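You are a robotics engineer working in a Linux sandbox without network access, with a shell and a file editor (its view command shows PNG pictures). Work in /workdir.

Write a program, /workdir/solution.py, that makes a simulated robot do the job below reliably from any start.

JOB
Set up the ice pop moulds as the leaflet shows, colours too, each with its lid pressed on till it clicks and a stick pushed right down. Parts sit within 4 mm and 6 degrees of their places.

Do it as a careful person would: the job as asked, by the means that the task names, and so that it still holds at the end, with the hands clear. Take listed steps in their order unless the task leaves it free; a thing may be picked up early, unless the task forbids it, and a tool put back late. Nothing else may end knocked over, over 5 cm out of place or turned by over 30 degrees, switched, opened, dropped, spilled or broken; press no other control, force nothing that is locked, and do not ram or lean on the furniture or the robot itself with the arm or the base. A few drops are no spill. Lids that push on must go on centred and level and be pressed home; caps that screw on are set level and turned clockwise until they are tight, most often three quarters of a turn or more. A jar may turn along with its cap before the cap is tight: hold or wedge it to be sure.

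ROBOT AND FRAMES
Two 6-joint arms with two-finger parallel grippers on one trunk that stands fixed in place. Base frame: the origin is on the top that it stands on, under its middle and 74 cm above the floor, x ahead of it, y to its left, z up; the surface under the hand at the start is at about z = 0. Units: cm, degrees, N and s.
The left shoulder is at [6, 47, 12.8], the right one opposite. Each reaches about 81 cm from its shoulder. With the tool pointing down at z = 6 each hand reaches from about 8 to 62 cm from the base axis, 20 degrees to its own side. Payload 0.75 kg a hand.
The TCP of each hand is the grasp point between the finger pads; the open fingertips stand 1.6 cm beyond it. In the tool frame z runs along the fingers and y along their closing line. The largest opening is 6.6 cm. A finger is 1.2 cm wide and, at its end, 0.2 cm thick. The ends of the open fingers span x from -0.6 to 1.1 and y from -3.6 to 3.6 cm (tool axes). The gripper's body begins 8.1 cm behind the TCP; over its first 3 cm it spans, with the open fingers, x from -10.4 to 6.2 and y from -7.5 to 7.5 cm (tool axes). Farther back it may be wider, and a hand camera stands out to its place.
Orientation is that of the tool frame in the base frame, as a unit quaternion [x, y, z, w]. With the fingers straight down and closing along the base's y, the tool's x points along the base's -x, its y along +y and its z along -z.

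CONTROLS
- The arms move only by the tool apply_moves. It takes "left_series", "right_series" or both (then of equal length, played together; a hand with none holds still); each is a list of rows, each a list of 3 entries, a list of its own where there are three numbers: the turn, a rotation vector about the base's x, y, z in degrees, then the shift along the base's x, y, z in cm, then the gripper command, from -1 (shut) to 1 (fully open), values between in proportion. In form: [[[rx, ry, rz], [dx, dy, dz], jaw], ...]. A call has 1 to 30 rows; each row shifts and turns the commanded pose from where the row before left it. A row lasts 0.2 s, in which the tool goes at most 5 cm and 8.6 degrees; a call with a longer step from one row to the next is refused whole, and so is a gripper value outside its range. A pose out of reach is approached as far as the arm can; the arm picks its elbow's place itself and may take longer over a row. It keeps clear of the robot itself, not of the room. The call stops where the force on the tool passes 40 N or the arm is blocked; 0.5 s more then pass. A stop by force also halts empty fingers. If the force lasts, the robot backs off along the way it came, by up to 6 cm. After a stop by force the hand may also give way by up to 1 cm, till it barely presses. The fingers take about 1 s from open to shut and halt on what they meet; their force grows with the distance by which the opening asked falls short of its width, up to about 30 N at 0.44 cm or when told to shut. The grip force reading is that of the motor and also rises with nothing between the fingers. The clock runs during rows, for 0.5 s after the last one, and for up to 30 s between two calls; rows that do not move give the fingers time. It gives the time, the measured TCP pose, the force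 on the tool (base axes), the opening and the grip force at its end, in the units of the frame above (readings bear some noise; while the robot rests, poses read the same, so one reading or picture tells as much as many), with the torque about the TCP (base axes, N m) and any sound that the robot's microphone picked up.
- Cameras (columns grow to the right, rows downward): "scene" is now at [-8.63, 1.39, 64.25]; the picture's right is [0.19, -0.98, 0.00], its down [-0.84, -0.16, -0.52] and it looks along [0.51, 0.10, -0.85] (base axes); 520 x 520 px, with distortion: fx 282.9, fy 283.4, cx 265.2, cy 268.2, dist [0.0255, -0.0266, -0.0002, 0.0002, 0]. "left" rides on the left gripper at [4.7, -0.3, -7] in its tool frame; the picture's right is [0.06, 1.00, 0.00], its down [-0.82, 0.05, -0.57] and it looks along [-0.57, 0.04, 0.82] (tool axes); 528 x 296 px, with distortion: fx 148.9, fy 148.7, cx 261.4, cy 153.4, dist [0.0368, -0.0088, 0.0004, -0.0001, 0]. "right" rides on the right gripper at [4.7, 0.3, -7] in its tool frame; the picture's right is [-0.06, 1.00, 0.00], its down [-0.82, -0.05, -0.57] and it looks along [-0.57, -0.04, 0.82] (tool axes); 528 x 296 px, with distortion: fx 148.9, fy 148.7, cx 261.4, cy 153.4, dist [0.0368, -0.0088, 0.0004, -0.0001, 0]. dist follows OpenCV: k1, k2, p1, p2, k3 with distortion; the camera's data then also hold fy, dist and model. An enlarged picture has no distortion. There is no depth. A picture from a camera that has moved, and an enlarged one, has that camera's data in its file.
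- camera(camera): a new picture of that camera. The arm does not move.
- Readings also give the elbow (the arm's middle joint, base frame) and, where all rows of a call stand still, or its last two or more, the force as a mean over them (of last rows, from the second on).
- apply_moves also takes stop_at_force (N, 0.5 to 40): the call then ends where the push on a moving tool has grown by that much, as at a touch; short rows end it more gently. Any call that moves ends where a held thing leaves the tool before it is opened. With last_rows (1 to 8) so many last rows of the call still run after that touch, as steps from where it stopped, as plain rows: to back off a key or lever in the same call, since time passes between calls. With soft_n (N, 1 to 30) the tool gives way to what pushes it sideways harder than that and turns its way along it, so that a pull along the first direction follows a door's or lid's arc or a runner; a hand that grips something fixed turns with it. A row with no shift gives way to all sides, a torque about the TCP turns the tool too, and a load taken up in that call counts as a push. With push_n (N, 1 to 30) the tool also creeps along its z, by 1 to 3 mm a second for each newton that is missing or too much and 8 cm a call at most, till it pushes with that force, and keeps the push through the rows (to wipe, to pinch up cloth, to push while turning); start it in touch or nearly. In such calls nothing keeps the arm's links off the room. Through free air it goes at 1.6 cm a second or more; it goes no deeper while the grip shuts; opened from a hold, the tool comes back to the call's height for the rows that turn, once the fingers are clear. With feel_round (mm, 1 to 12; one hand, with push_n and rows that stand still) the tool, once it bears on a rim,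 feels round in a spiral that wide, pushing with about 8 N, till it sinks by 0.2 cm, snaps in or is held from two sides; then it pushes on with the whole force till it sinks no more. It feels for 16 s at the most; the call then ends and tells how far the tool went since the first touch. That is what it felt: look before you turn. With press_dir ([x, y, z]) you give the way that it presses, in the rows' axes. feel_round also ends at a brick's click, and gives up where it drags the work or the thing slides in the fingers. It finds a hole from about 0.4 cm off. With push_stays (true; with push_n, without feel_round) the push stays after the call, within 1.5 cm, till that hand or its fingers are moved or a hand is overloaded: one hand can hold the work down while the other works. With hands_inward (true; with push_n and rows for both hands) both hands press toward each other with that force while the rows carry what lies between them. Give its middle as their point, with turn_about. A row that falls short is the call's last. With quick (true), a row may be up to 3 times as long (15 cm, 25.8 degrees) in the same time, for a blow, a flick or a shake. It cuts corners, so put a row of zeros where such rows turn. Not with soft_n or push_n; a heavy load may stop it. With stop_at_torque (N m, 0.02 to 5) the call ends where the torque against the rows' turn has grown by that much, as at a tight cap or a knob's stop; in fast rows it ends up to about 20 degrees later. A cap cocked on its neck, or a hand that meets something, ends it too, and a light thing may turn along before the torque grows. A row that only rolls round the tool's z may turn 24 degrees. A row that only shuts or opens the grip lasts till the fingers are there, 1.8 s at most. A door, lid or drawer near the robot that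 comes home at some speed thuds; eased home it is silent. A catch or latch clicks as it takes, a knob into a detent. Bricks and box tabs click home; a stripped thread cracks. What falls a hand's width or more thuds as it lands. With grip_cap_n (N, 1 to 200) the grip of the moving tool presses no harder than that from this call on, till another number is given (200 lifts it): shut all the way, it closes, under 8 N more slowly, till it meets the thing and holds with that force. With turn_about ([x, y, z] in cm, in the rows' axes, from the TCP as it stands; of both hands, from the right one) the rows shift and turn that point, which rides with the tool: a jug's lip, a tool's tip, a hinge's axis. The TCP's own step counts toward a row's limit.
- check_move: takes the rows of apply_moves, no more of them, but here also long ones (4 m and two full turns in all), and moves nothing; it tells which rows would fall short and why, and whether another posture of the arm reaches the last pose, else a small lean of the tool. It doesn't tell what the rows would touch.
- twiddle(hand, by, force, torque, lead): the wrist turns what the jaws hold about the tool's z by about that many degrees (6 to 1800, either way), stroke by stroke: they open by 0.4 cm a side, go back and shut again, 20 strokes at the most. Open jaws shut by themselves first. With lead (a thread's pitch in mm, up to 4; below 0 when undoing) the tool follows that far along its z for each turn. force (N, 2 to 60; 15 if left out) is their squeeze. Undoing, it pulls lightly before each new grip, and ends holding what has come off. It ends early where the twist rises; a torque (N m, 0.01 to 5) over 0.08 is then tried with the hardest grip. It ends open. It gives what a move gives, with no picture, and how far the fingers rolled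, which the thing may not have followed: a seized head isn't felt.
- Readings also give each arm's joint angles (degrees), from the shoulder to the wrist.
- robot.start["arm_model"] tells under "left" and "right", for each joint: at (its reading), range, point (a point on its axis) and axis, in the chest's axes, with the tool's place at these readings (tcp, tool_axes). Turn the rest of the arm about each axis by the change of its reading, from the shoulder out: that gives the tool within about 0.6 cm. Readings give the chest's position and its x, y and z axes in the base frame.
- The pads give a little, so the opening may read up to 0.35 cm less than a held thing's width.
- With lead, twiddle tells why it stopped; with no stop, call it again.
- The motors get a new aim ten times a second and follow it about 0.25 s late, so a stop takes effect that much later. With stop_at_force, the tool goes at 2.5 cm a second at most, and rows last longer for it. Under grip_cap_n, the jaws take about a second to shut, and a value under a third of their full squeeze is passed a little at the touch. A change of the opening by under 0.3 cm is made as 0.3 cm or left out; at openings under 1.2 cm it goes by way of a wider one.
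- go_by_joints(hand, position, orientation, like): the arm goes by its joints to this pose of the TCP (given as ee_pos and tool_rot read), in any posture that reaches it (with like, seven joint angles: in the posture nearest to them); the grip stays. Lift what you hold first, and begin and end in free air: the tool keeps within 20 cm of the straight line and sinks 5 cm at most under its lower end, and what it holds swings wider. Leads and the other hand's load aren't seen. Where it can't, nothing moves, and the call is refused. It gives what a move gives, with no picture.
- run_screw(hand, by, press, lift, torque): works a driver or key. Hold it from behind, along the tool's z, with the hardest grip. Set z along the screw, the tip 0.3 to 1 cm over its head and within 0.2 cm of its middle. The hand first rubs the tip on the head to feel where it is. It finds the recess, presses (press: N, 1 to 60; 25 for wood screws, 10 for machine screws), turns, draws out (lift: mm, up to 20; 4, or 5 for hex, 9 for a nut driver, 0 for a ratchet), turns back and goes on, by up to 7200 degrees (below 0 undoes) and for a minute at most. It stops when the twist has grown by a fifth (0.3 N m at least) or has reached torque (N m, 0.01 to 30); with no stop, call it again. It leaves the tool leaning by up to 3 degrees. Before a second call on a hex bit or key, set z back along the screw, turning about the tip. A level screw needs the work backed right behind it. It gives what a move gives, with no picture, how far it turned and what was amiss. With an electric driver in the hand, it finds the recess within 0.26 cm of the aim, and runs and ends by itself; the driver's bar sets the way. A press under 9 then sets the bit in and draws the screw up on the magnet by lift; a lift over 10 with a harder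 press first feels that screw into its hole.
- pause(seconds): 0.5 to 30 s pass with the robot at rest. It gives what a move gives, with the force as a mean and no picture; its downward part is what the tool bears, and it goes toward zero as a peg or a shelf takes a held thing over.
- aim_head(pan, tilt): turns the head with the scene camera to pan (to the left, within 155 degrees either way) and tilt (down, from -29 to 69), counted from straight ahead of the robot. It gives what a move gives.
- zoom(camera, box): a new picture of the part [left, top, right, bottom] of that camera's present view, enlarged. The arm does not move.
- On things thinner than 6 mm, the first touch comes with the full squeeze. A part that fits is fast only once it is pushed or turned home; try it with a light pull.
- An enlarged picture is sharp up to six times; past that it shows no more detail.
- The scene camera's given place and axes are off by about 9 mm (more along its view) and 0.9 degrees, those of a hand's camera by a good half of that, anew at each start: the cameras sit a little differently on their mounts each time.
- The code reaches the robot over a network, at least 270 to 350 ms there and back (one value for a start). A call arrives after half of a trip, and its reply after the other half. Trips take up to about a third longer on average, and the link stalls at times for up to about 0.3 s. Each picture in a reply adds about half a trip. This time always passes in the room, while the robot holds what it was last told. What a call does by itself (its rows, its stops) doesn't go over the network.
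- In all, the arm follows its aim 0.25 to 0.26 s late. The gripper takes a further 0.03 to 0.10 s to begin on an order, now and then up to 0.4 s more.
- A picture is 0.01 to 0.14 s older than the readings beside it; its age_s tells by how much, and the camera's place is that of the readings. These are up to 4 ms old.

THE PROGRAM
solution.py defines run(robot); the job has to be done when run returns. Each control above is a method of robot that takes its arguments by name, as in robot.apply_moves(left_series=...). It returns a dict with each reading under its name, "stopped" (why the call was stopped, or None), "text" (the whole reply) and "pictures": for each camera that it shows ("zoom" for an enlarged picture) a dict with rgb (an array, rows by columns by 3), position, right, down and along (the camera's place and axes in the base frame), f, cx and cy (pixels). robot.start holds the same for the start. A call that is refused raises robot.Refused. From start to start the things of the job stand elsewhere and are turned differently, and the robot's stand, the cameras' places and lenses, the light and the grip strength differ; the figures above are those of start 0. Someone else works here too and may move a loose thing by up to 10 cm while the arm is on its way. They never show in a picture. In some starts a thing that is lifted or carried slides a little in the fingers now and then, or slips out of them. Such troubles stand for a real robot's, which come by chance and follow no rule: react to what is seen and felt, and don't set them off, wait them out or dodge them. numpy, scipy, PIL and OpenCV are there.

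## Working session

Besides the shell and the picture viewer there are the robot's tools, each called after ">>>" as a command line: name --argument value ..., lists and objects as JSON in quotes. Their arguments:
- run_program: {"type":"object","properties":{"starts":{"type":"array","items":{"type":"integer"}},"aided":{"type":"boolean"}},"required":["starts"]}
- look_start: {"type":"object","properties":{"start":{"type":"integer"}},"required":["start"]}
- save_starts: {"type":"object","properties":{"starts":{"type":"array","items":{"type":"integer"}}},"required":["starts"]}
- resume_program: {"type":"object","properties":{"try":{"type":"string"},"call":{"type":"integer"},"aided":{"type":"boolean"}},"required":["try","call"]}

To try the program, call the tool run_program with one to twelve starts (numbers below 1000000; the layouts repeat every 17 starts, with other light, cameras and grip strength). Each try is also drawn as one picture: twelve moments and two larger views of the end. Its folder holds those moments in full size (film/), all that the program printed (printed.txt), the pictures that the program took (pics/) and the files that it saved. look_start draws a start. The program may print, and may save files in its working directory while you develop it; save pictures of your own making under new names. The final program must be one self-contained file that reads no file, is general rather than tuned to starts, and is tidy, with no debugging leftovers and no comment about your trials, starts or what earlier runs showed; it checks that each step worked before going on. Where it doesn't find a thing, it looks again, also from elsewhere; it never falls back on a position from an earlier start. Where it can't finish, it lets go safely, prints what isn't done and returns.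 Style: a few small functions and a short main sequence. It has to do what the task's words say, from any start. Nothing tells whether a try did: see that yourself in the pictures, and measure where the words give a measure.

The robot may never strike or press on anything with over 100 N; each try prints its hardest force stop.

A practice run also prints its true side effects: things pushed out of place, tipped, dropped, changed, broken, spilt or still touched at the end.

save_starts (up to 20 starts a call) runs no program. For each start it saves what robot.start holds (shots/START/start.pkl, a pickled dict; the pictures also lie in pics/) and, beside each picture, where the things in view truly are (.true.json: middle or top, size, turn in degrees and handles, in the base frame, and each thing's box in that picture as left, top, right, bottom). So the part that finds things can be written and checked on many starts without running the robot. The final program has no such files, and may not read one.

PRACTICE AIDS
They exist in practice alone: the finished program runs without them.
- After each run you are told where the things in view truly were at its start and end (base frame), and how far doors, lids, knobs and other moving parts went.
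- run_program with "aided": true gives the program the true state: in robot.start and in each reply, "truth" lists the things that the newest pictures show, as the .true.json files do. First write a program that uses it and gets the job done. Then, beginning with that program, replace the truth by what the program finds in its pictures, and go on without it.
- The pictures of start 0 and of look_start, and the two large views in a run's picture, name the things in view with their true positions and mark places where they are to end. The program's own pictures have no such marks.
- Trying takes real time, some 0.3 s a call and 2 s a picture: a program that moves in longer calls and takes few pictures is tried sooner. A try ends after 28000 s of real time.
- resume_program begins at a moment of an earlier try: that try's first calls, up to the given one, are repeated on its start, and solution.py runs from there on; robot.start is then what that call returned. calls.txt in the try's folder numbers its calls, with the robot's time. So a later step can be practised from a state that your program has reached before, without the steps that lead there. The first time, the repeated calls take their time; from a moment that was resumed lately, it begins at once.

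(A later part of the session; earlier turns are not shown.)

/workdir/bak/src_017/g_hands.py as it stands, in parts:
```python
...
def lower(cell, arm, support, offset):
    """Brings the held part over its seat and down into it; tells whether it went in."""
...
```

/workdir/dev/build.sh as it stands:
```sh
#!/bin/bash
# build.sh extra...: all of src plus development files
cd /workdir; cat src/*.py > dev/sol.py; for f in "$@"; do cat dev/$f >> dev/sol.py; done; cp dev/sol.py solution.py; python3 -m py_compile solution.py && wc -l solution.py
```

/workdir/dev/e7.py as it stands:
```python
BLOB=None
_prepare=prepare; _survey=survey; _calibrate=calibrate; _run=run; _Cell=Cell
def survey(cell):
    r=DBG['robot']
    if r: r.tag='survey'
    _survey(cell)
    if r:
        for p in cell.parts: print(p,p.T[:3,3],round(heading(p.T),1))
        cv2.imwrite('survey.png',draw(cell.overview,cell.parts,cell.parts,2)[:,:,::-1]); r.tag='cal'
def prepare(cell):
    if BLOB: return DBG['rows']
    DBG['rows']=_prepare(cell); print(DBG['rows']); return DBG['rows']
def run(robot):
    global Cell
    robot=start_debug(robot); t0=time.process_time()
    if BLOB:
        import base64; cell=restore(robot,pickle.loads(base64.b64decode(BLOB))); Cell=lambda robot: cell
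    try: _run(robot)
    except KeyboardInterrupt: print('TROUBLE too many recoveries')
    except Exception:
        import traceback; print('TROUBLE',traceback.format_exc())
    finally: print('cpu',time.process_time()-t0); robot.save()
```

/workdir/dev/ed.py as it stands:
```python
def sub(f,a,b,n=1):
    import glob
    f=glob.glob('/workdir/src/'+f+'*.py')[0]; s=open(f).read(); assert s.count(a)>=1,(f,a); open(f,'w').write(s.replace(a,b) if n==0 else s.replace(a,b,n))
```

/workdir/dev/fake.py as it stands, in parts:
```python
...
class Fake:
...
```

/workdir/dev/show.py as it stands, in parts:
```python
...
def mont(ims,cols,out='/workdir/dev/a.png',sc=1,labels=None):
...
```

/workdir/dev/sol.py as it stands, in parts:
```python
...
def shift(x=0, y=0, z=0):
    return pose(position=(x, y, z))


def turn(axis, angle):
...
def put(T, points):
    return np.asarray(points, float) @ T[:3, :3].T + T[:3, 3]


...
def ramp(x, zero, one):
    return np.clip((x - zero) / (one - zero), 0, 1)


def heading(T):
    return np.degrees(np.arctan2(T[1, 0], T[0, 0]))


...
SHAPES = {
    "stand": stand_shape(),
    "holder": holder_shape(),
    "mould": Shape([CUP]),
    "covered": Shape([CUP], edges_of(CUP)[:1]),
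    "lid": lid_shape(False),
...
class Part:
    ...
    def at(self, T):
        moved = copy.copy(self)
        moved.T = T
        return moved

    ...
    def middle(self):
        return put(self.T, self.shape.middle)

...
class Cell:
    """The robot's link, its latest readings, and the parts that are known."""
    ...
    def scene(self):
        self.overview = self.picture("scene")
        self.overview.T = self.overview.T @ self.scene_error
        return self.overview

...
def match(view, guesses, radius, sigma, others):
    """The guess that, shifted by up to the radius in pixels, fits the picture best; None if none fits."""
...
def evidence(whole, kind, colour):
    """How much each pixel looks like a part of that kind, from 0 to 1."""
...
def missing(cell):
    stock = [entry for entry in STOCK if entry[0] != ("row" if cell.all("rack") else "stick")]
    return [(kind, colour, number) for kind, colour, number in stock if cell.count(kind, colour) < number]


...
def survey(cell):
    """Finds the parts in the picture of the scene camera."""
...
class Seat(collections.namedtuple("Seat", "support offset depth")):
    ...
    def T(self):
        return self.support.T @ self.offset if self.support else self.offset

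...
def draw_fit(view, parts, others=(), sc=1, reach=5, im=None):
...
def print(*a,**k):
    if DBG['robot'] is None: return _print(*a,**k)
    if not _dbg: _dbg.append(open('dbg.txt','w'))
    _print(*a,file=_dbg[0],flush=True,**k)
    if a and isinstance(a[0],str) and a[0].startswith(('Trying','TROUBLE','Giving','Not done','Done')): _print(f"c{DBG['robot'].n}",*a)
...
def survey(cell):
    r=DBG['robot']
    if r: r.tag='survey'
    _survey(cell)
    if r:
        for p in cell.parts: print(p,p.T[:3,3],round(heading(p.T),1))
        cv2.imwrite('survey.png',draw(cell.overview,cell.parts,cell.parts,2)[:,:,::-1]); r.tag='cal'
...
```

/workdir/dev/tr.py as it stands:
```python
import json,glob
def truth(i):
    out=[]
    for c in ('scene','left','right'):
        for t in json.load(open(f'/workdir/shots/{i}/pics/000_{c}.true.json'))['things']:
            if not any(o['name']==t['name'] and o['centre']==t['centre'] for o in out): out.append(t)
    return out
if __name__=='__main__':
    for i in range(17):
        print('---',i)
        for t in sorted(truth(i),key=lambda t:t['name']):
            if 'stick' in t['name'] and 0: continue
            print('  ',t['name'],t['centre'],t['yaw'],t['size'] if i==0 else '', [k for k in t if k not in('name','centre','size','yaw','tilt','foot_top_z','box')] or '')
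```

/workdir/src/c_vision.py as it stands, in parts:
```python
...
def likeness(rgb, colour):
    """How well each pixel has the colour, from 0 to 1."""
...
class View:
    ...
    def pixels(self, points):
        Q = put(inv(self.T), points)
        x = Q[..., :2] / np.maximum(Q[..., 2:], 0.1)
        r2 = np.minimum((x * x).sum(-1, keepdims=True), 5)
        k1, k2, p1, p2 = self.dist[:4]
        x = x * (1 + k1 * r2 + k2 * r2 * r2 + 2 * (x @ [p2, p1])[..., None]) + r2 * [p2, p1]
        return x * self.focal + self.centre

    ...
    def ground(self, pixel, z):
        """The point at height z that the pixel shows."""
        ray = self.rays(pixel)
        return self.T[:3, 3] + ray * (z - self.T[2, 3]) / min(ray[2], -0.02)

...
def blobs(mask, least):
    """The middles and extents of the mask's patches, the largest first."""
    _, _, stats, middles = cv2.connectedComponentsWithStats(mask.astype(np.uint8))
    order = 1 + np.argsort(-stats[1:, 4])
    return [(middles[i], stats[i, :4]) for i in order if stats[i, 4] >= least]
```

View /workdir/dev/a.png

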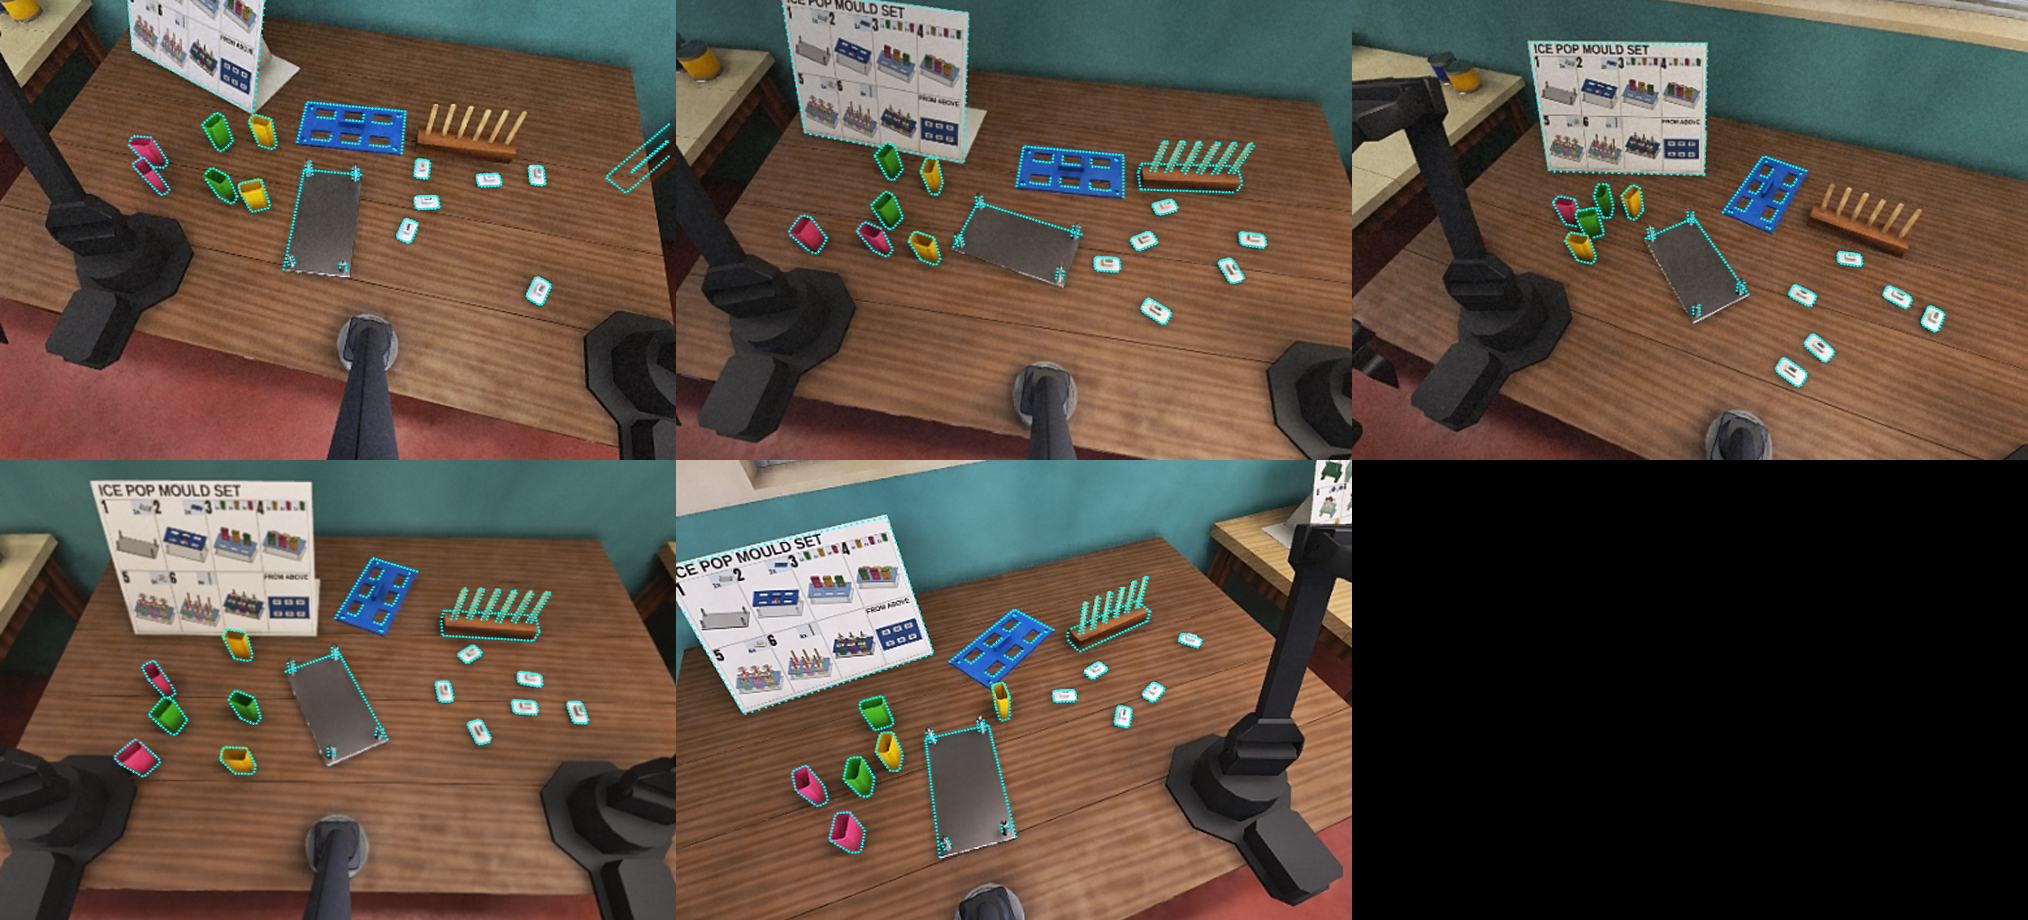

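```bash
cd /workdir/dev; export OMP_NUM_THREADS=1 OPENBLAS_NUM_THREADS=1; cat > t.py <<'E'
import fake, sys
from fake import *
g=match.__globals__; _m=g['match']; _f=g['_fit']; IM=[]
def m(view,guesses,radius,sigma,others):
    if guesses[0].kind!='row' or norm(guesses[0].middle[:2]-C)>9: return _m(view,guesses,radius,sigma,others)
    R=[]
    def spy(*a,**k):
        r=_f(*a,**k); T=r.motion@a[1][0].T; R.append((r.share,a[1][0].at(T),a[1][0])); return r
    g['fit']=spy
    try: p=_m(view,guesses,radius,sigma,others)
    finally: g['fit']=_f
    print('guess',guesses[0].middle,'radius',radius,'f',view.focal, 'sigma',sigma)
    for s,q,q0 in R[::3]: print('   ',round(s,2),q0.T[:3,3],round(heading(q0.T)),'->',q.T[:3,3],round(heading(q.T),1))
    R.sort(key=lambda r:-r[0]); print(round(R[0][0],2),R[0][1].T[:3,3])
    IM.append(draw_fit(view,[R[0][1]],others)); IM.append((likeness(view.rgb,'wood')*255).astype(np.uint8)); return p
g['match']=m
for run in sys.argv[1:]:
    r=Fake(run); C=np.mean([t['centre'] for t in truth(r.s%17) if 'pop stick' in t['name']],0)[:2]; print(run,C); cell=Cell(r); survey(cell)
mont(IM[:12],4,sc=.9)
E
python3 t.py 030_start406 030_start409 025_start244
```

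```text
030_start406 [ 47.53 -12.5 ]
030_start409 [ 50.67 -25.97]
guess [ 51.7  -28.34   7.5 ] radius 170.7789473684211 f [1538.11 1538.11] sigma [1, 1, 1.2, 0.7, 0.7, 6]
    0.89 [ 50.8  -27.91   0.  ] 96 -> [ 51.81 -28.5   -1.05] 94.7
    0.89 [ 51.44 -28.23   0.  ] 90 -> [ 51.92 -28.56  -1.15] 94.5
    0.88 [ 50.06 -27.75   0.  ] 102 -> [ 51.67 -28.44  -0.91] 94.9
    0.83 [ 51.96 -28.45   0.  ] 84 -> [ 52.62 -28.88  -1.67] 93.2
    0.41 [ 52.3  -36.71   0.  ] 150 -> [ 52.78 -36.62  -0.2 ] 149.1
    0.35 [ 51.34 -23.31   0.  ] 156 -> [ 51.38 -23.79   0.02] 158.6
0.89 [ 51.92 -28.56  -1.15]
025_start244 [ 51.05 -12.93]
```

View /workdir/dev/a.png

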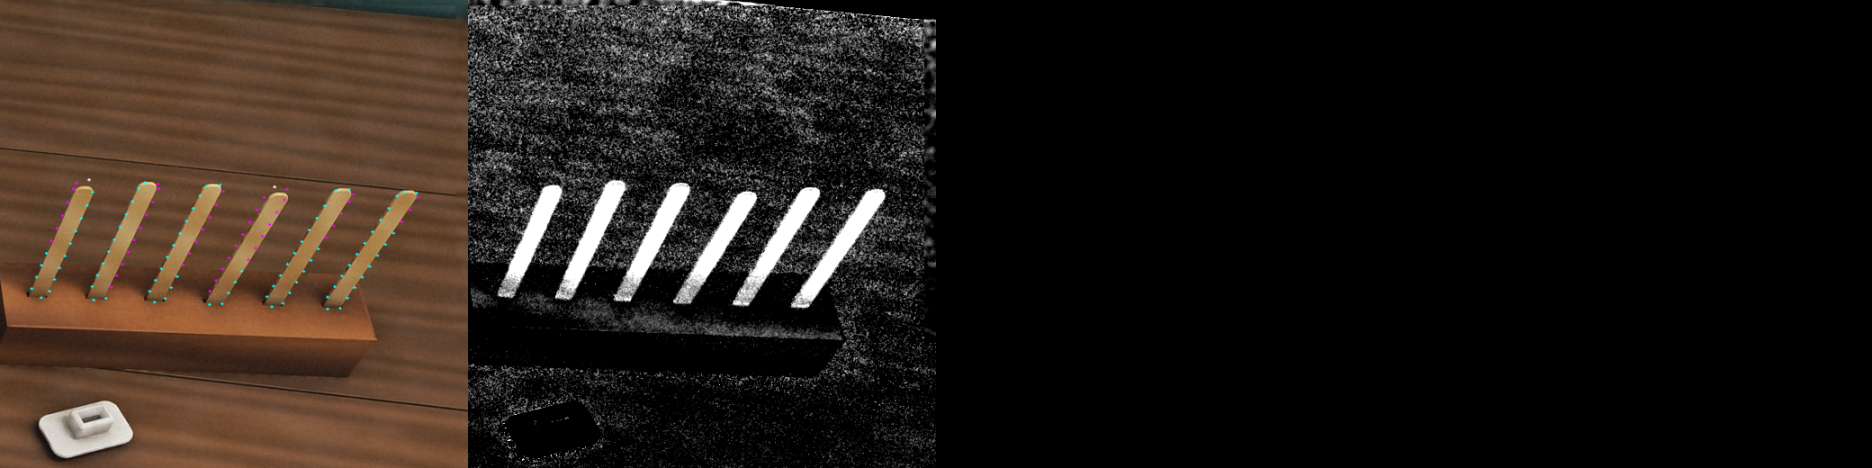

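```bash
cd /workdir/dev; export OMP_NUM_THREADS=1 OPENBLAS_NUM_THREADS=1; cat > t.py <<'E'
from fake import *
IM=[]
for run in sys.argv[1:]:
    r=Fake(run); cell=Cell(r); w=cell.scene()
    rgb=cv2.GaussianBlur(w.rgb,(3,3),.6); like=likeness(rgb,'wood')
    thin=evidence(w,'stick','wood')
    for x in (like,evidence(w,'row','wood'),thin,cv2.morphologyEx(cv2.morphologyEx(thin,cv2.MORPH_OPEN,np.ones((2,2))),cv2.MORPH_CLOSE,np.ones((13,13)))): IM.append((x*255).astype(np.uint8)[60:400])
mont(IM,4,sc=.9)
E
python3 t.py 030_start406 025_start244 030_start410 030_start404
```

```text
(no output)
```

View /workdir/dev/a.png

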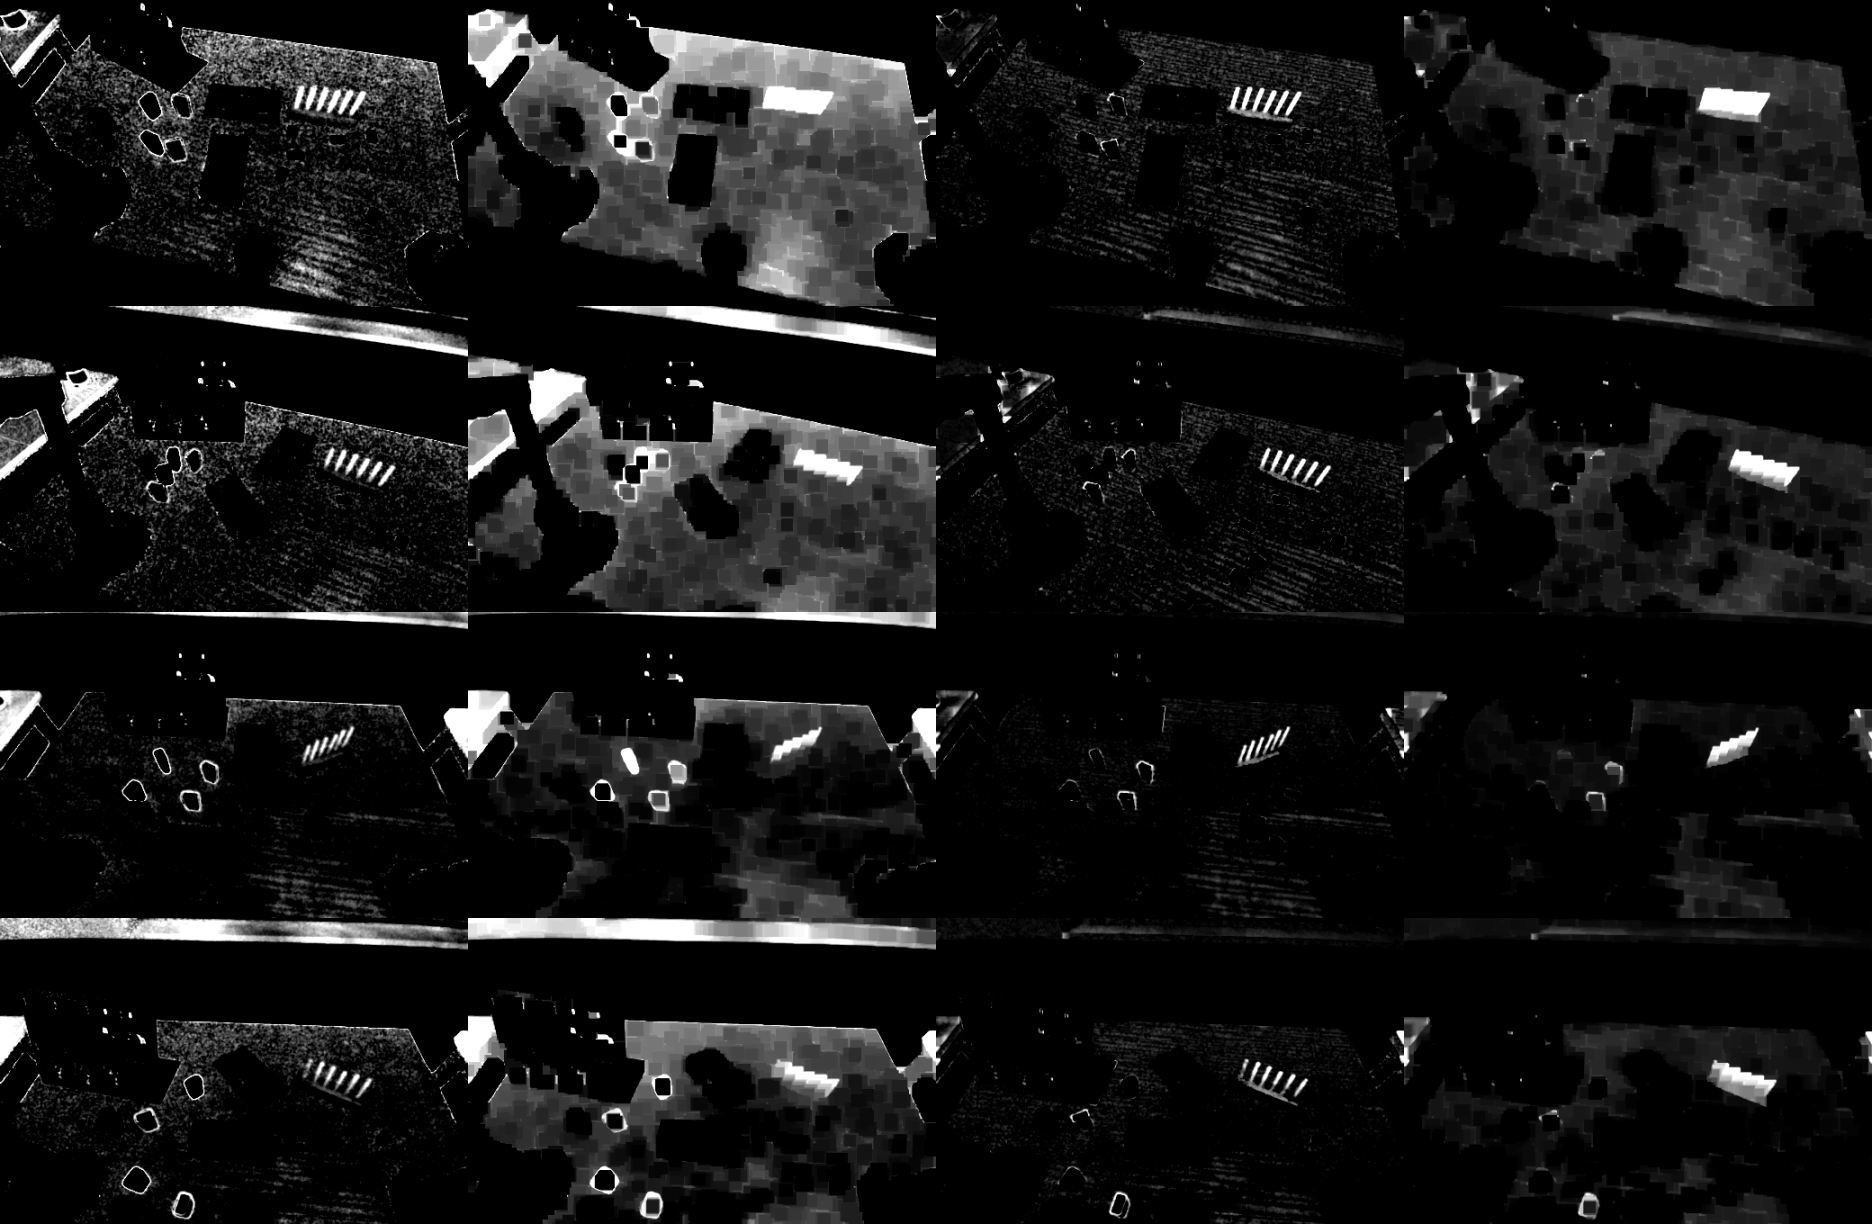

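```bash
cd /workdir/dev; export OMP_NUM_THREADS=1 OPENBLAS_NUM_THREADS=1; cat > p.py <<'E'
from ed import sub
sub('d_','''    if kind in ("row", "leaflet"):
        return cv2.morphologyEx(like, cv2.MORPH_CLOSE, np.ones((13, 13) if kind == "row" else (5, 5)))
    if kind == "stick":  # thin, and lighter than the table's grain
        like = np.sqrt(like) * ramp(cv2.morphologyEx(np.log(rgb[..., 1] + 8), cv2.MORPH_TOPHAT, np.ones((11, 11))), 0, 0.4)
    return''','''    if colour == "wood":  # thin, and lighter than the table's grain
        lighter = cv2.morphologyEx(np.log(rgb[..., 1] + 8), cv2.MORPH_TOPHAT, np.ones((11, 11)))
        like = np.sqrt(like) * ramp(lighter, 0, 0.4)
    if kind in ("row", "leaflet"):
        like = cv2.morphologyEx(like, cv2.MORPH_OPEN, np.ones((2, 2)))
        like = cv2.morphologyEx(like, cv2.MORPH_CLOSE, np.ones((13, 13) if kind == "row" else (5, 5)))
    return''')
E
python3 p.py; ./build.sh dbg.py e7.py; cat > t.py <<'E'
import fake, sys
from fake import *
g=match.__globals__; _m=g['match']; _f=g['_fit']; IM=[]
def m(view,guesses,radius,sigma,others):
    if guesses[0].kind!='leaflet': return _m(view,guesses,radius,sigma,others)
    R=[]
    def spy(*a,**k):
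        r=_f(*a,**k); T=r.motion@a[1][0].T; R.append((r.share,a[1][0].at(T),a[1][0])); return r
    g['fit']=spy
    try: p=_m(view,guesses,radius,sigma,others)
    finally: g['fit']=_f
    print('guess',guesses[0].middle,'radius',radius,'f',view.focal, 'sigma',sigma)
    for s,q,q0 in R: print('   ',round(s,2),q0.T[:3,3],round(heading(q0.T)),'->',q.T[:3,3],round(heading(q.T),1))
    R.sort(key=lambda r:-r[0])
    IM.append(draw_fit(view,[R[0][1]],others)); IM.append((likeness(view.rgb,'white')*255).astype(np.uint8)); return p
g['match']=m
for run in sys.argv[1:]:
    r=Fake(run); cell=Cell(r); survey(cell)
mont(IM[:4]+[(evidence(cell.overview,'leaflet','white')*255).astype(np.uint8)],3,sc=.9)
E
python3 t.py 030_start402 | head -30;  sed -n '22,50p' ../runs/030_start402/dbg.txt | cut -c1-150
```

```text
1911 solution.py
guess [ -5.15 -38.51  12.99] radius 78.92198581560284 f [498.61 498.61] sigma [1, 1, 1.2, 0.7, 0.7, 6]
    0.15 [ -2.9  -52.25   0.  ] -42 -> [ -3.22 -52.58   0.31] -43.7
    0.07 [ -1.62 -52.44   0.  ] -30 -> [ -1.63 -52.79   0.37] -31.1
    0.13 [ -3.   -52.41   0.  ] -36 -> [ -3.3 -52.8   0.4] -40.7
    0.08 [ -3.47 -54.63   0.  ] -48 -> [ -3.92 -54.91   0.37] -51.5
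    0.11 [ -5.38 -53.32   0.  ] -54 -> [ -5.63 -53.27  -0.15] -55.8
guess [-5.05 42.14 12.99] radius 71.07913669064749 f [505.78 505.78] sigma [1, 1, 1.2, 0.7, 0.7, 6]
    0.13 [-4.41 52.28  0.  ] -138 -> [-4.61 52.53  0.27] -138.2
    0.09 [-3.13 52.38 -0.  ] -144 -> [-3.46 52.66  0.31] -141.8
    0.03 [-4.92 56.56  0.  ] -132 -> [-4.98 56.6   0.05] -131.7
    0.04 [-2.47 52.81 -0.  ] -150 -> [-2.59 52.95  0.18] -147.1
    0.06 [-4.75 56.29 -0.  ] -126 -> [-4.41 56.24 -0.09] -129.9
guess [ 64.73 -16.23  12.99] radius 69.69633507853405 f [736.17 736.17] sigma [1, 1, 1.2, 0.7, 0.7, 6]
    0.06 [ 75.26 -23.29   0.  ] -30 -> [ 74.93 -23.33  -0.17] -32.3
    0.05 [ 74.59 -23.76   0.  ] -36 -> [ 74.94 -23.31  -0.06] -33.0
    0.05 [ 73.98 -23.27   0.  ] -42 -> [ 73.68 -22.91   0.1 ] -39.4
    0.08 [ 54.14 -12.67   0.  ] -48 -> [ 54.83 -12.13  -0.19] -45.5
    0.09 [ 58.73 -12.32   0.  ] -54 -> [ 58.56 -12.22  -0.29] -53.4
guess [19.67  1.24 12.99] radius 69.08303249097473 f [507.61 507.61] sigma [1, 1, 1.2, 0.7, 0.7, 6]
    0.19 [26.52 16.97  0.  ] -150 -> [25.94 17.01 -0.77] -150.6
    0.17 [25.86 16.55  0.  ] -144 -> [25.29 16.94 -0.22] -145.5
    0.22 [24.7 15.5  0. ] -132 -> [25.   14.97  0.43] -130.0
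    0.21 [25.25 16.05  0.  ] -138 -> [25.18 15.21  0.73] -135.9
    0.2 [24.2  14.89  0.  ] -126 -> [24.08 15.39 -0.2 ] -125.4
guess [ 63.88 -39.95  12.99] radius 37.63809523809525 f [669.56 669.56] sigma [1, 1, 1.2, 0.7, 0.7, 6]
    0.06 [ 67.8  -43.48   0.  ] -30 -> [ 67.74 -43.56  -0.22] -29.1
    0.06 [ 67.14 -43.05   0.  ] -36 -> [ 67.28 -42.49   0.27] -30.8
    0.05 [ 66.53 -42.56   0.  ] -42 -> [ 66.26 -43.     0.14] -40.1
    0.05 [ 65.98 -42.     0.  ] -48 -> [ 66.22 -41.16  -0.01] -44.5
    0.06 [ 65.48 -41.39   0.  ] -54 -> [ 65.95 -41.46   0.84] -54.8
right 9 [ 0.14  0.14 -0.11 -2.5  -0.97  2.77 -0.09  0.29  0.51 -0.29 -0.51 -0.21 -1.39  1.06 -0.01 -0.01 -0.01 -0.48] 0.33027943908267404
   fit#1 c49 fingersx1 ok 0.95 n 50 tries 1 [ 0.22  0.04 -0.01  0.05  0.   -0.11]
   fingers [ 0.22  0.04 -0.01]
left 9 [ 0.09 -0.24 -0.21  2.79  1.48 -5.9   0.23 -0.08 -0.66 -0.2  -0.21 -0.11  0.77  1.24  0.16 -0.14  0.24 -0.34] 0.39016417169503836
   fit#2 c68 fingersx1 ok 0.98 n 44 tries 1 [ 0.3  -0.09  0.01 -0.    0.    0.  ]
   fingers [ 0.3  -0.09  0.01]
   group steel stand [ 0.04  0.01  0.01 -0.   -0.    0.08]
   still there wood row 0.74 258
   still there blue holder 0.98 251
   still there pink mould 1.0 177
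   still there pink mould 1.0 217
   still there green mould 0.99 199
   still there green mould 0.98 180
   still there yellow mould 0.99 186
   still there yellow mould 1.0 177
   still there white lid 1.0 117
   still there white lid 1.0 132
   still there white lid 0.99 108
   still there white lid 0.98 127
   still there white lid 0.93 121
   still there white lid 1.0 127
   still there wood stick 0.94 141
   still there wood stick 0.95 137
   still there wood stick 0.92 133
   still there wood stick 0.96 132
   still there wood stick 0.96 129
   still there wood stick 0.93 127
{'pink': (28.2, 30), 'green': (9.8, 74), 'yellow': (57.9, 52)}
{'pink': (28.1, 48), 'green': (9.9, 27), 'yellow': (60.6, 70)}
```

View /workdir/dev/a.png

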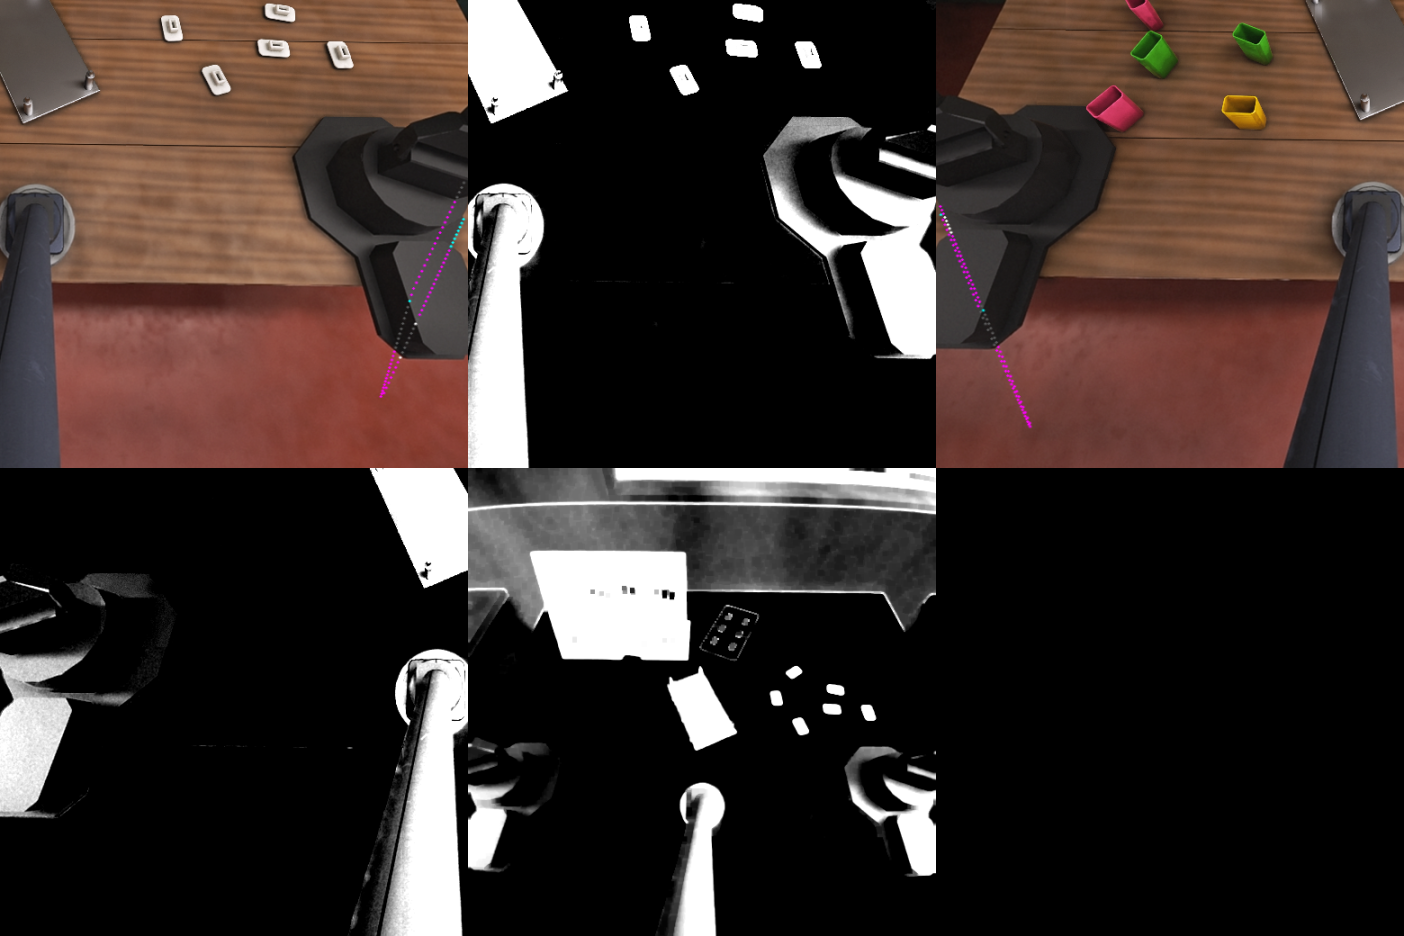

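```bash
cd /workdir/dev; export OMP_NUM_THREADS=1 OPENBLAS_NUM_THREADS=1; cat > t.py <<'E'
from fake import *
import glob,os
for d in sorted(glob.glob('/workdir/runs/0[23]*_start*')):
    run=os.path.basename(d)
    try: r=Fake(run); cell=Cell(r); w=cell.scene()
    except Exception as e: continue
    out=[]
    for bright in (0,95):
        like=likeness(cv2.GaussianBlur(w.rgb,(3,3),.6),'white')*(w.rgb.min(2)>bright)
        like=cv2.morphologyEx(cv2.morphologyEx(like,cv2.MORPH_OPEN,np.ones((2,2))),cv2.MORPH_CLOSE,np.ones((5,5)))
        mask=cv2.morphologyEx((like>.5).astype(np.uint8),cv2.MORPH_OPEN,np.ones((3,3)))
        T=[t for t in truth(r.s%17) if 'leaflet' in t['name'].lower() or 'instruc' in t['name'].lower()]
        L=[l for l in open(d+'/dbg.txt') if l.startswith('white leaflet')]
        c=put(shift(*np.array(L[0].split('[')[1].split(']')[0].split(),float))@turn('z',float(L[0].split(']')[1])),SHAPES['leaflet'].middle) if L else np.array([70,35,13])
        px,ex=min(blobs(mask,1500),key=lambda b:norm(b[0]-w.pixels(c)))
        p=w.ground(px,8); size=max(ex[2:])*norm(p-w.T[:3,3])/w.focal[0]/(1.7*SHAPES['leaflet'].radius)
        out.append(f"{p[:2]} size {size:.2f} off {norm(px-w.pixels(c)):.0f}")
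    print(run,out,np.median(w.rgb[mask>0].min(1)).round())
E
python3 t.py
```

```text
021_start102 ['[74.49 37.27] size 1.30 off 7', '[74.72 37.52] size 1.27 off 7'] 139.0
021_start103 ['[69.25 48.73] size 1.38 off 7', '[69.4  49.04] size 1.39 off 7'] 160.0
021_start104 ['[75.81 31.8 ] size 1.28 off 4', '[75.76 32.01] size 1.28 off 4'] 168.0
021_start108 ['[68.61 58.97] size 2.02 off 11', '[68.78 57.46] size 1.36 off 8'] 155.0
021_start112 ['[68.71 49.42] size 1.51 off 8', '[68.88 49.63] size 1.50 off 8'] 138.0
021_start3 ['[57.29 46.13] size 1.41 off 1', '[57.44 46.44] size 1.41 off 1'] 182.0
022_start206 ['[78.34 35.2 ] size 1.34 off 7', '[78.44 35.49] size 1.34 off 7'] 171.0
022_start210 ['[107.01  46.72] size 6.09 off 84', '[68.57 56.26] size 1.37 off 6'] 142.0
022_start215 ['[66.42 30.26] size 1.50 off 11', '[66.85 30.12] size 1.50 off 12'] 175.0
022_start220 ['[76.43 20.74] size 1.79 off 12', '[76.39 20.83] size 1.78 off 12'] 182.0
023_start238 ['[77.89 39.67] size 1.40 off 15', '[78.23 40.02] size 1.40 off 15'] 190.0
023_start239 ['[71.63 49.43] size 1.37 off 11', '[71.78 49.66] size 1.35 off 11'] 161.0
023_start242 ['[61.92 50.64] size 1.60 off 5', '[62.31 50.56] size 1.46 off 6'] 142.0
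023_start243 ['[67.73 51.64] size 1.49 off 3', '[68.46 52.37] size 1.50 off 5'] 149.0
023_start244 ['[66.03 51.98] size 1.27 off 4', '[66.38 52.48] size 1.25 off 3'] 164.0
023_start245 ['[66.78 25.74] size 1.37 off 10', '[66.86 25.72] size 1.36 off 10'] 152.0
023_start246 ['[81.65 41.42] size 1.50 off 13', '[81.6  41.56] size 1.50 off 13'] 183.0
023_start247 ['[72.34 53.05] size 1.47 off 7', '[72.35 52.32] size 1.43 off 9'] 129.0
023_start248 ['[67.27 48.66] size 1.57 off 7', '[67.35 48.93] size 1.57 off 6'] 157.0
023_start250 ['[75.72 30.67] size 1.42 off 4', '[75.62 30.73] size 1.40 off 4'] 166.0
023_start251 ['[50.68 53.09] size 1.55 off 7', '[50.67 53.17] size 1.56 off 7'] 175.0
023_start252 ['[73.22 49.84] size 1.78 off 10', '[73.25 50.09] size 1.78 off 11'] 146.0
024_start242 ['[61.92 50.64] size 1.60 off 5', '[62.31 50.56] size 1.46 off 6'] 142.0
024_start244 ['[66.03 51.98] size 1.27 off 4', '[66.38 52.48] size 1.25 off 4'] 164.0
024_start247 ['[72.34 53.05] size 1.47 off 7', '[72.35 52.33] size 1.43 off 9'] 129.0
024_start300 ['[66.23 29.54] size 1.44 off 12', '[66.48 29.56] size 1.41 off 12'] 151.0
024_start301 ['[83.82 35.74] size 1.75 off 21', '[83.78 35.68] size 1.67 off 21'] 150.0
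024_start302 ['[51.84 52.46] size 1.54 off 11', '[51.82 52.58] size 1.54 off 10'] 163.0
024_start303 ['[67.81 48.48] size 1.97 off 4', '[67.59 47.56] size 1.57 off 2'] 188.0
024_start304 ['[68.48 59.29] size 1.33 off 8', '[68.89 59.73] size 1.33 off 8'] 151.0
024_start305 ['[74.2  21.38] size 1.67 off 10', '[74.19 21.55] size 1.67 off 11'] 184.0
025_start242 ['[61.92 50.64] size 1.60 off 5', '[62.31 50.56] size 1.46 off 6'] 142.0
025_start244 ['[66.03 51.98] size 1.27 off 4', '[66.38 52.48] size 1.25 off 4'] 164.0
025_start247 ['[72.34 53.04] size 1.47 off 7', '[72.35 52.33] size 1.43 off 9'] 129.0
025_start303 ['[67.81 48.49] size 1.97 off 4', '[67.59 47.56] size 1.57 off 2'] 188.0
025_start306 ['[74.04 37.95] size 1.24 off 6', '[74.22 38.15] size 1.23 off 6'] 163.0
025_start307 ['[70.77 51.53] size 1.52 off 10', '[70.99 51.65] size 1.51 off 11'] 148.0
025_start308 ['[79.28 32.42] size 1.38 off 10', '[79.1  32.45] size 1.35 off 9'] 143.0
025_start309 ['[58.32 46.16] size 1.59 off 5', '[58.41 46.21] size 1.58 off 5'] 173.0
030_start400 ['[68.39 50.51] size 1.40 off 10', '[68.45 50.53] size 1.39 off 10'] 146.0
030_start401 ['[63.01 52.03] size 1.59 off 4', '[63.26 52.1 ] size 1.59 off 4'] 146.0
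030_start402 ['[93.31 15.16] size 5.15 off 78', '[65.4  31.23] size 1.46 off 29'] 155.0
030_start403 ['[77.82 28.  ] size 1.51 off 5', '[77.85 28.17] size 1.51 off 5'] 158.0
030_start404 ['[51.   50.74] size 1.65 off 8', '[51.01 50.52] size 1.48 off 9'] 160.0
030_start405 ['[67.82 48.39] size 1.59 off 3', '[67.7  48.54] size 1.58 off 3'] 173.0
030_start406 ['[72.73 56.99] size 1.58 off 11', '[72.85 57.11] size 1.57 off 11'] 171.0
030_start407 ['[73.26 18.74] size 1.58 off 4', '[73.34 18.97] size 1.57 off 4'] 181.0
030_start408 ['[73.67 37.28] size 1.32 off 5', '[74.22 37.66] size 1.31 off 6'] 150.0
030_start409 ['[68.12 46.44] size 1.38 off 10', '[69.16 47.16] size 1.36 off 10'] 133.0
030_start410 ['[78.68 36.39] size 1.42 off 10', '[78.87 36.49] size 1.40 off 10'] 158.0
030_start411 ['[60.42 47.35] size 1.55 off 7', '[60.39 47.55] size 1.56 off 7'] 173.0
```

```bash
cd /workdir/dev; export OMP_NUM_THREADS=1 OPENBLAS_NUM_THREADS=1; cat > p.py <<'E'
from ed import sub
sub('d_','''    if colour == "wood":  # thin''','''    if colour == "white":
        like *= whole.rgb.min(2) > 95
    if colour == "wood":  # thin''')
sub('d_','''    return like * (whole.rgb.min(2) > 95) if kind == "lid" else like''','''    return like''')
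sub('d_','-12 < point[0] < 90','-12 < point[0] < 95')
E
python3 p.py; ./build.sh dbg.py e7.py; cat > sv.py <<'E'
import fake, sys
from fake import *
def mc(cell,s):
    tr=truth(s%17); key=lambda p:{'holder':'holder','stand':'stand','mould':p.colour,'lid':'lid','stick':'pop stick'}.get(p.kind)
    ps=[p for p in cell.parts if key(p) and any(key(p) in t['name'] for t in tr)]; P=np.array([p.T[:2,3] for p in ps]); big=np.array([p.kind!='stick' for p in ps]); Q=P.copy()
    for _ in range(3):
        B=np.array([min((t['centre'][:2] for t in tr if key(p) in t['name']),key=lambda c:norm(q-c)) for p,q in zip(ps,Q)]); ok=big&(norm(B-Q,axis=1)<4)
        a,b=P[ok]-P[ok].mean(0),B[ok]-B[ok].mean(0); u,_,v=np.linalg.svd(a.T@b); Q=(P-P[ok].mean(0))@u@v+B[ok].mean(0)
    e=norm(Q-B,axis=1); return f"max {e[big].max():.2f} sticks {e[~big].max(initial=-1):.2f}"
for run in sys.argv[1:]:
    r=Fake(run); cell=Cell(r); t=time.process_time(); survey(cell)
    print(run,mc(cell,r.s),missing(cell),'zooms',r.n,round(time.process_time()-t),flush=True)
E
ls -d ../runs/021_* ../runs/022_* ../runs/023_* ../runs/024_start30* ../runs/025_start30[6-9] ../runs/030_* | xargs -n1 basename > /tmp/rl; (head -22 /tmp/rl | xargs python3 sv.py > /tmp/o1 2>&1 &) ; tail -n +23 /tmp/rl | xargs python3 sv.py > /tmp/o2 2>&1; sleep 30; cat /tmp/o1 /tmp/o2
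```

```text
1913 solution.py
021_start102 max 21.96 sticks 0.23 [] zooms 17 15
021_start103 max 26.93 sticks 0.22 [] zooms 16 15
021_start104 max 15.82 sticks 0.21 [] zooms 16 14
021_start108 max 23.45 sticks 0.30 [('mould', 'pink', 2)] zooms 15 13
021_start112 max 16.86 sticks 0.22 [] zooms 16 12
021_start3 max 18.19 sticks 3.35 [] zooms 16 13
022_start206 max 15.80 sticks 0.22 [] zooms 17 13
022_start210 max 23.48 sticks 0.35 [('mould', 'pink', 2)] zooms 15 11
022_start215 max 16.32 sticks 0.42 [] zooms 16 12
022_start220 max 19.76 sticks 0.50 [('lid', 'white', 6)] zooms 15 10
023_start238 max 21.99 sticks 0.33 [] zooms 17 12
023_start239 max 27.04 sticks 0.24 [] zooms 16 11
023_start242 max 26.18 sticks 0.41 [] zooms 16 11
023_start243 max 28.65 sticks 0.23 [] zooms 16 11
023_start244 max 23.49 sticks 0.36 [('mould', 'pink', 2)] zooms 15 8
023_start245 max 22.37 sticks 0.25 [] zooms 16 10
023_start246 max 12.19 sticks 0.27 [] zooms 16 9
023_start247 max 19.04 sticks 0.28 [] zooms 16 9
023_start248 max 16.80 sticks 0.20 [] zooms 16 9
023_start250 max 21.20 sticks 0.34 [] zooms 16 9
023_start251 max 22.01 sticks 0.33 [] zooms 16 9
023_start252 max 26.67 sticks 0.27 [] zooms 16 9
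024_start300 max 16.32 sticks 0.27 [] zooms 16 15
024_start301 max 21.28 sticks 0.34 [] zooms 16 18
024_start302 max 22.00 sticks 0.35 [] zooms 16 13
024_start303 max 26.75 sticks 0.27 [] zooms 17 16
024_start304 max 25.13 sticks 0.34 [] zooms 16 12
024_start305 max 19.84 sticks 0.46 [('lid', 'white', 6)] zooms 15 12
025_start306 max 22.04 sticks 0.26 [] zooms 16 11
025_start307 max 26.97 sticks 0.25 [] zooms 16 12
025_start308 max 15.85 sticks 0.18 [] zooms 16 12
025_start309 max 18.15 sticks 0.31 [] zooms 17 13
030_start400 max 19.01 sticks 0.24 [] zooms 16 12
030_start401 max 16.88 sticks 0.25 [] zooms 16 13
030_start402 max 16.32 sticks 0.26 [] zooms 16 15
030_start403 max 21.24 sticks 0.39 [] zooms 16 12
030_start404 max 22.09 sticks 3.35 [] zooms 16 10
030_start405 max 26.77 sticks 0.28 [] zooms 16 10
030_start406 max 25.15 sticks 0.39 [] zooms 16 10
030_start407 max 19.75 sticks 0.46 [('lid', 'white', 6)] zooms 15 9
030_start408 max 21.93 sticks 0.21 [] zooms 16 10
030_start409 max 27.07 sticks 0.28 [] zooms 16 9
030_start410 max 15.84 sticks 0.24 [] zooms 16 11
030_start411 max 18.14 sticks 3.39 [] zooms 16 10
```

```bash
cd /workdir/dev; export OMP_NUM_THREADS=1 OPENBLAS_NUM_THREADS=1; python3 - <<'E'
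from fake import *
for s in (3,13,0,1): print(s,dict(collections.Counter(t['name'] for t in truth(s))))
E
python3 fake.py 021_start3 030_start404 030_start411
```

```text
3 {'ice pop mould stand': 1, 'mould holder': 1, 'pink ice pop mould': 2, 'yellow ice pop mould': 2, 'green ice pop mould': 2, 'ice pop stick': 6, 'mould lid': 2}
13 {'ice pop mould stand': 1, 'mould holder': 1, 'pink ice pop mould': 2, 'yellow ice pop mould': 2, 'green ice pop mould': 2, 'ice pop stick': 6, 'mould lid': 2}
0 {'ice pop mould stand': 1, 'mould holder': 1, 'pink ice pop mould': 2, 'yellow ice pop mould': 2, 'green ice pop mould': 2, 'ice pop stick': 6, 'mould lid': 2}
1 {'ice pop mould stand': 1, 'mould holder': 1, 'pink ice pop mould': 2, 'yellow ice pop mould': 2, 'green ice pop mould': 2, 'ice pop stick': 6, 'mould lid': 2}
021_start3 n 15 rms 0.11 max 0.26 scale 1.002 {'holder': 1, 'leaflet': 1, 'stand': 1, 'mould': 6, 'lid': 6, 'rack': 1, 'stick': 6} [ 0.   -0.21 -0.3   0.54  0.03 -0.02] zooms 16 15.4
030_start404 n 16 rms 0.80 max 2.99 scale 1.002 {'holder': 1, 'leaflet': 1, 'stand': 1, 'mould': 6, 'lid': 6, 'rack': 1, 'stick': 6} [ 0.   -0.35 -0.67 -0.34 -0.05  0.04] zooms 16 13.4
030_start411 n 15 rms 0.10 max 0.25 scale 1.001 {'holder': 1, 'leaflet': 1, 'stand': 1, 'mould': 6, 'lid': 6, 'rack': 1, 'stick': 6} [-0.    0.05  0.09 -0.42 -0.12  0.07] zooms 16 13.3
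```

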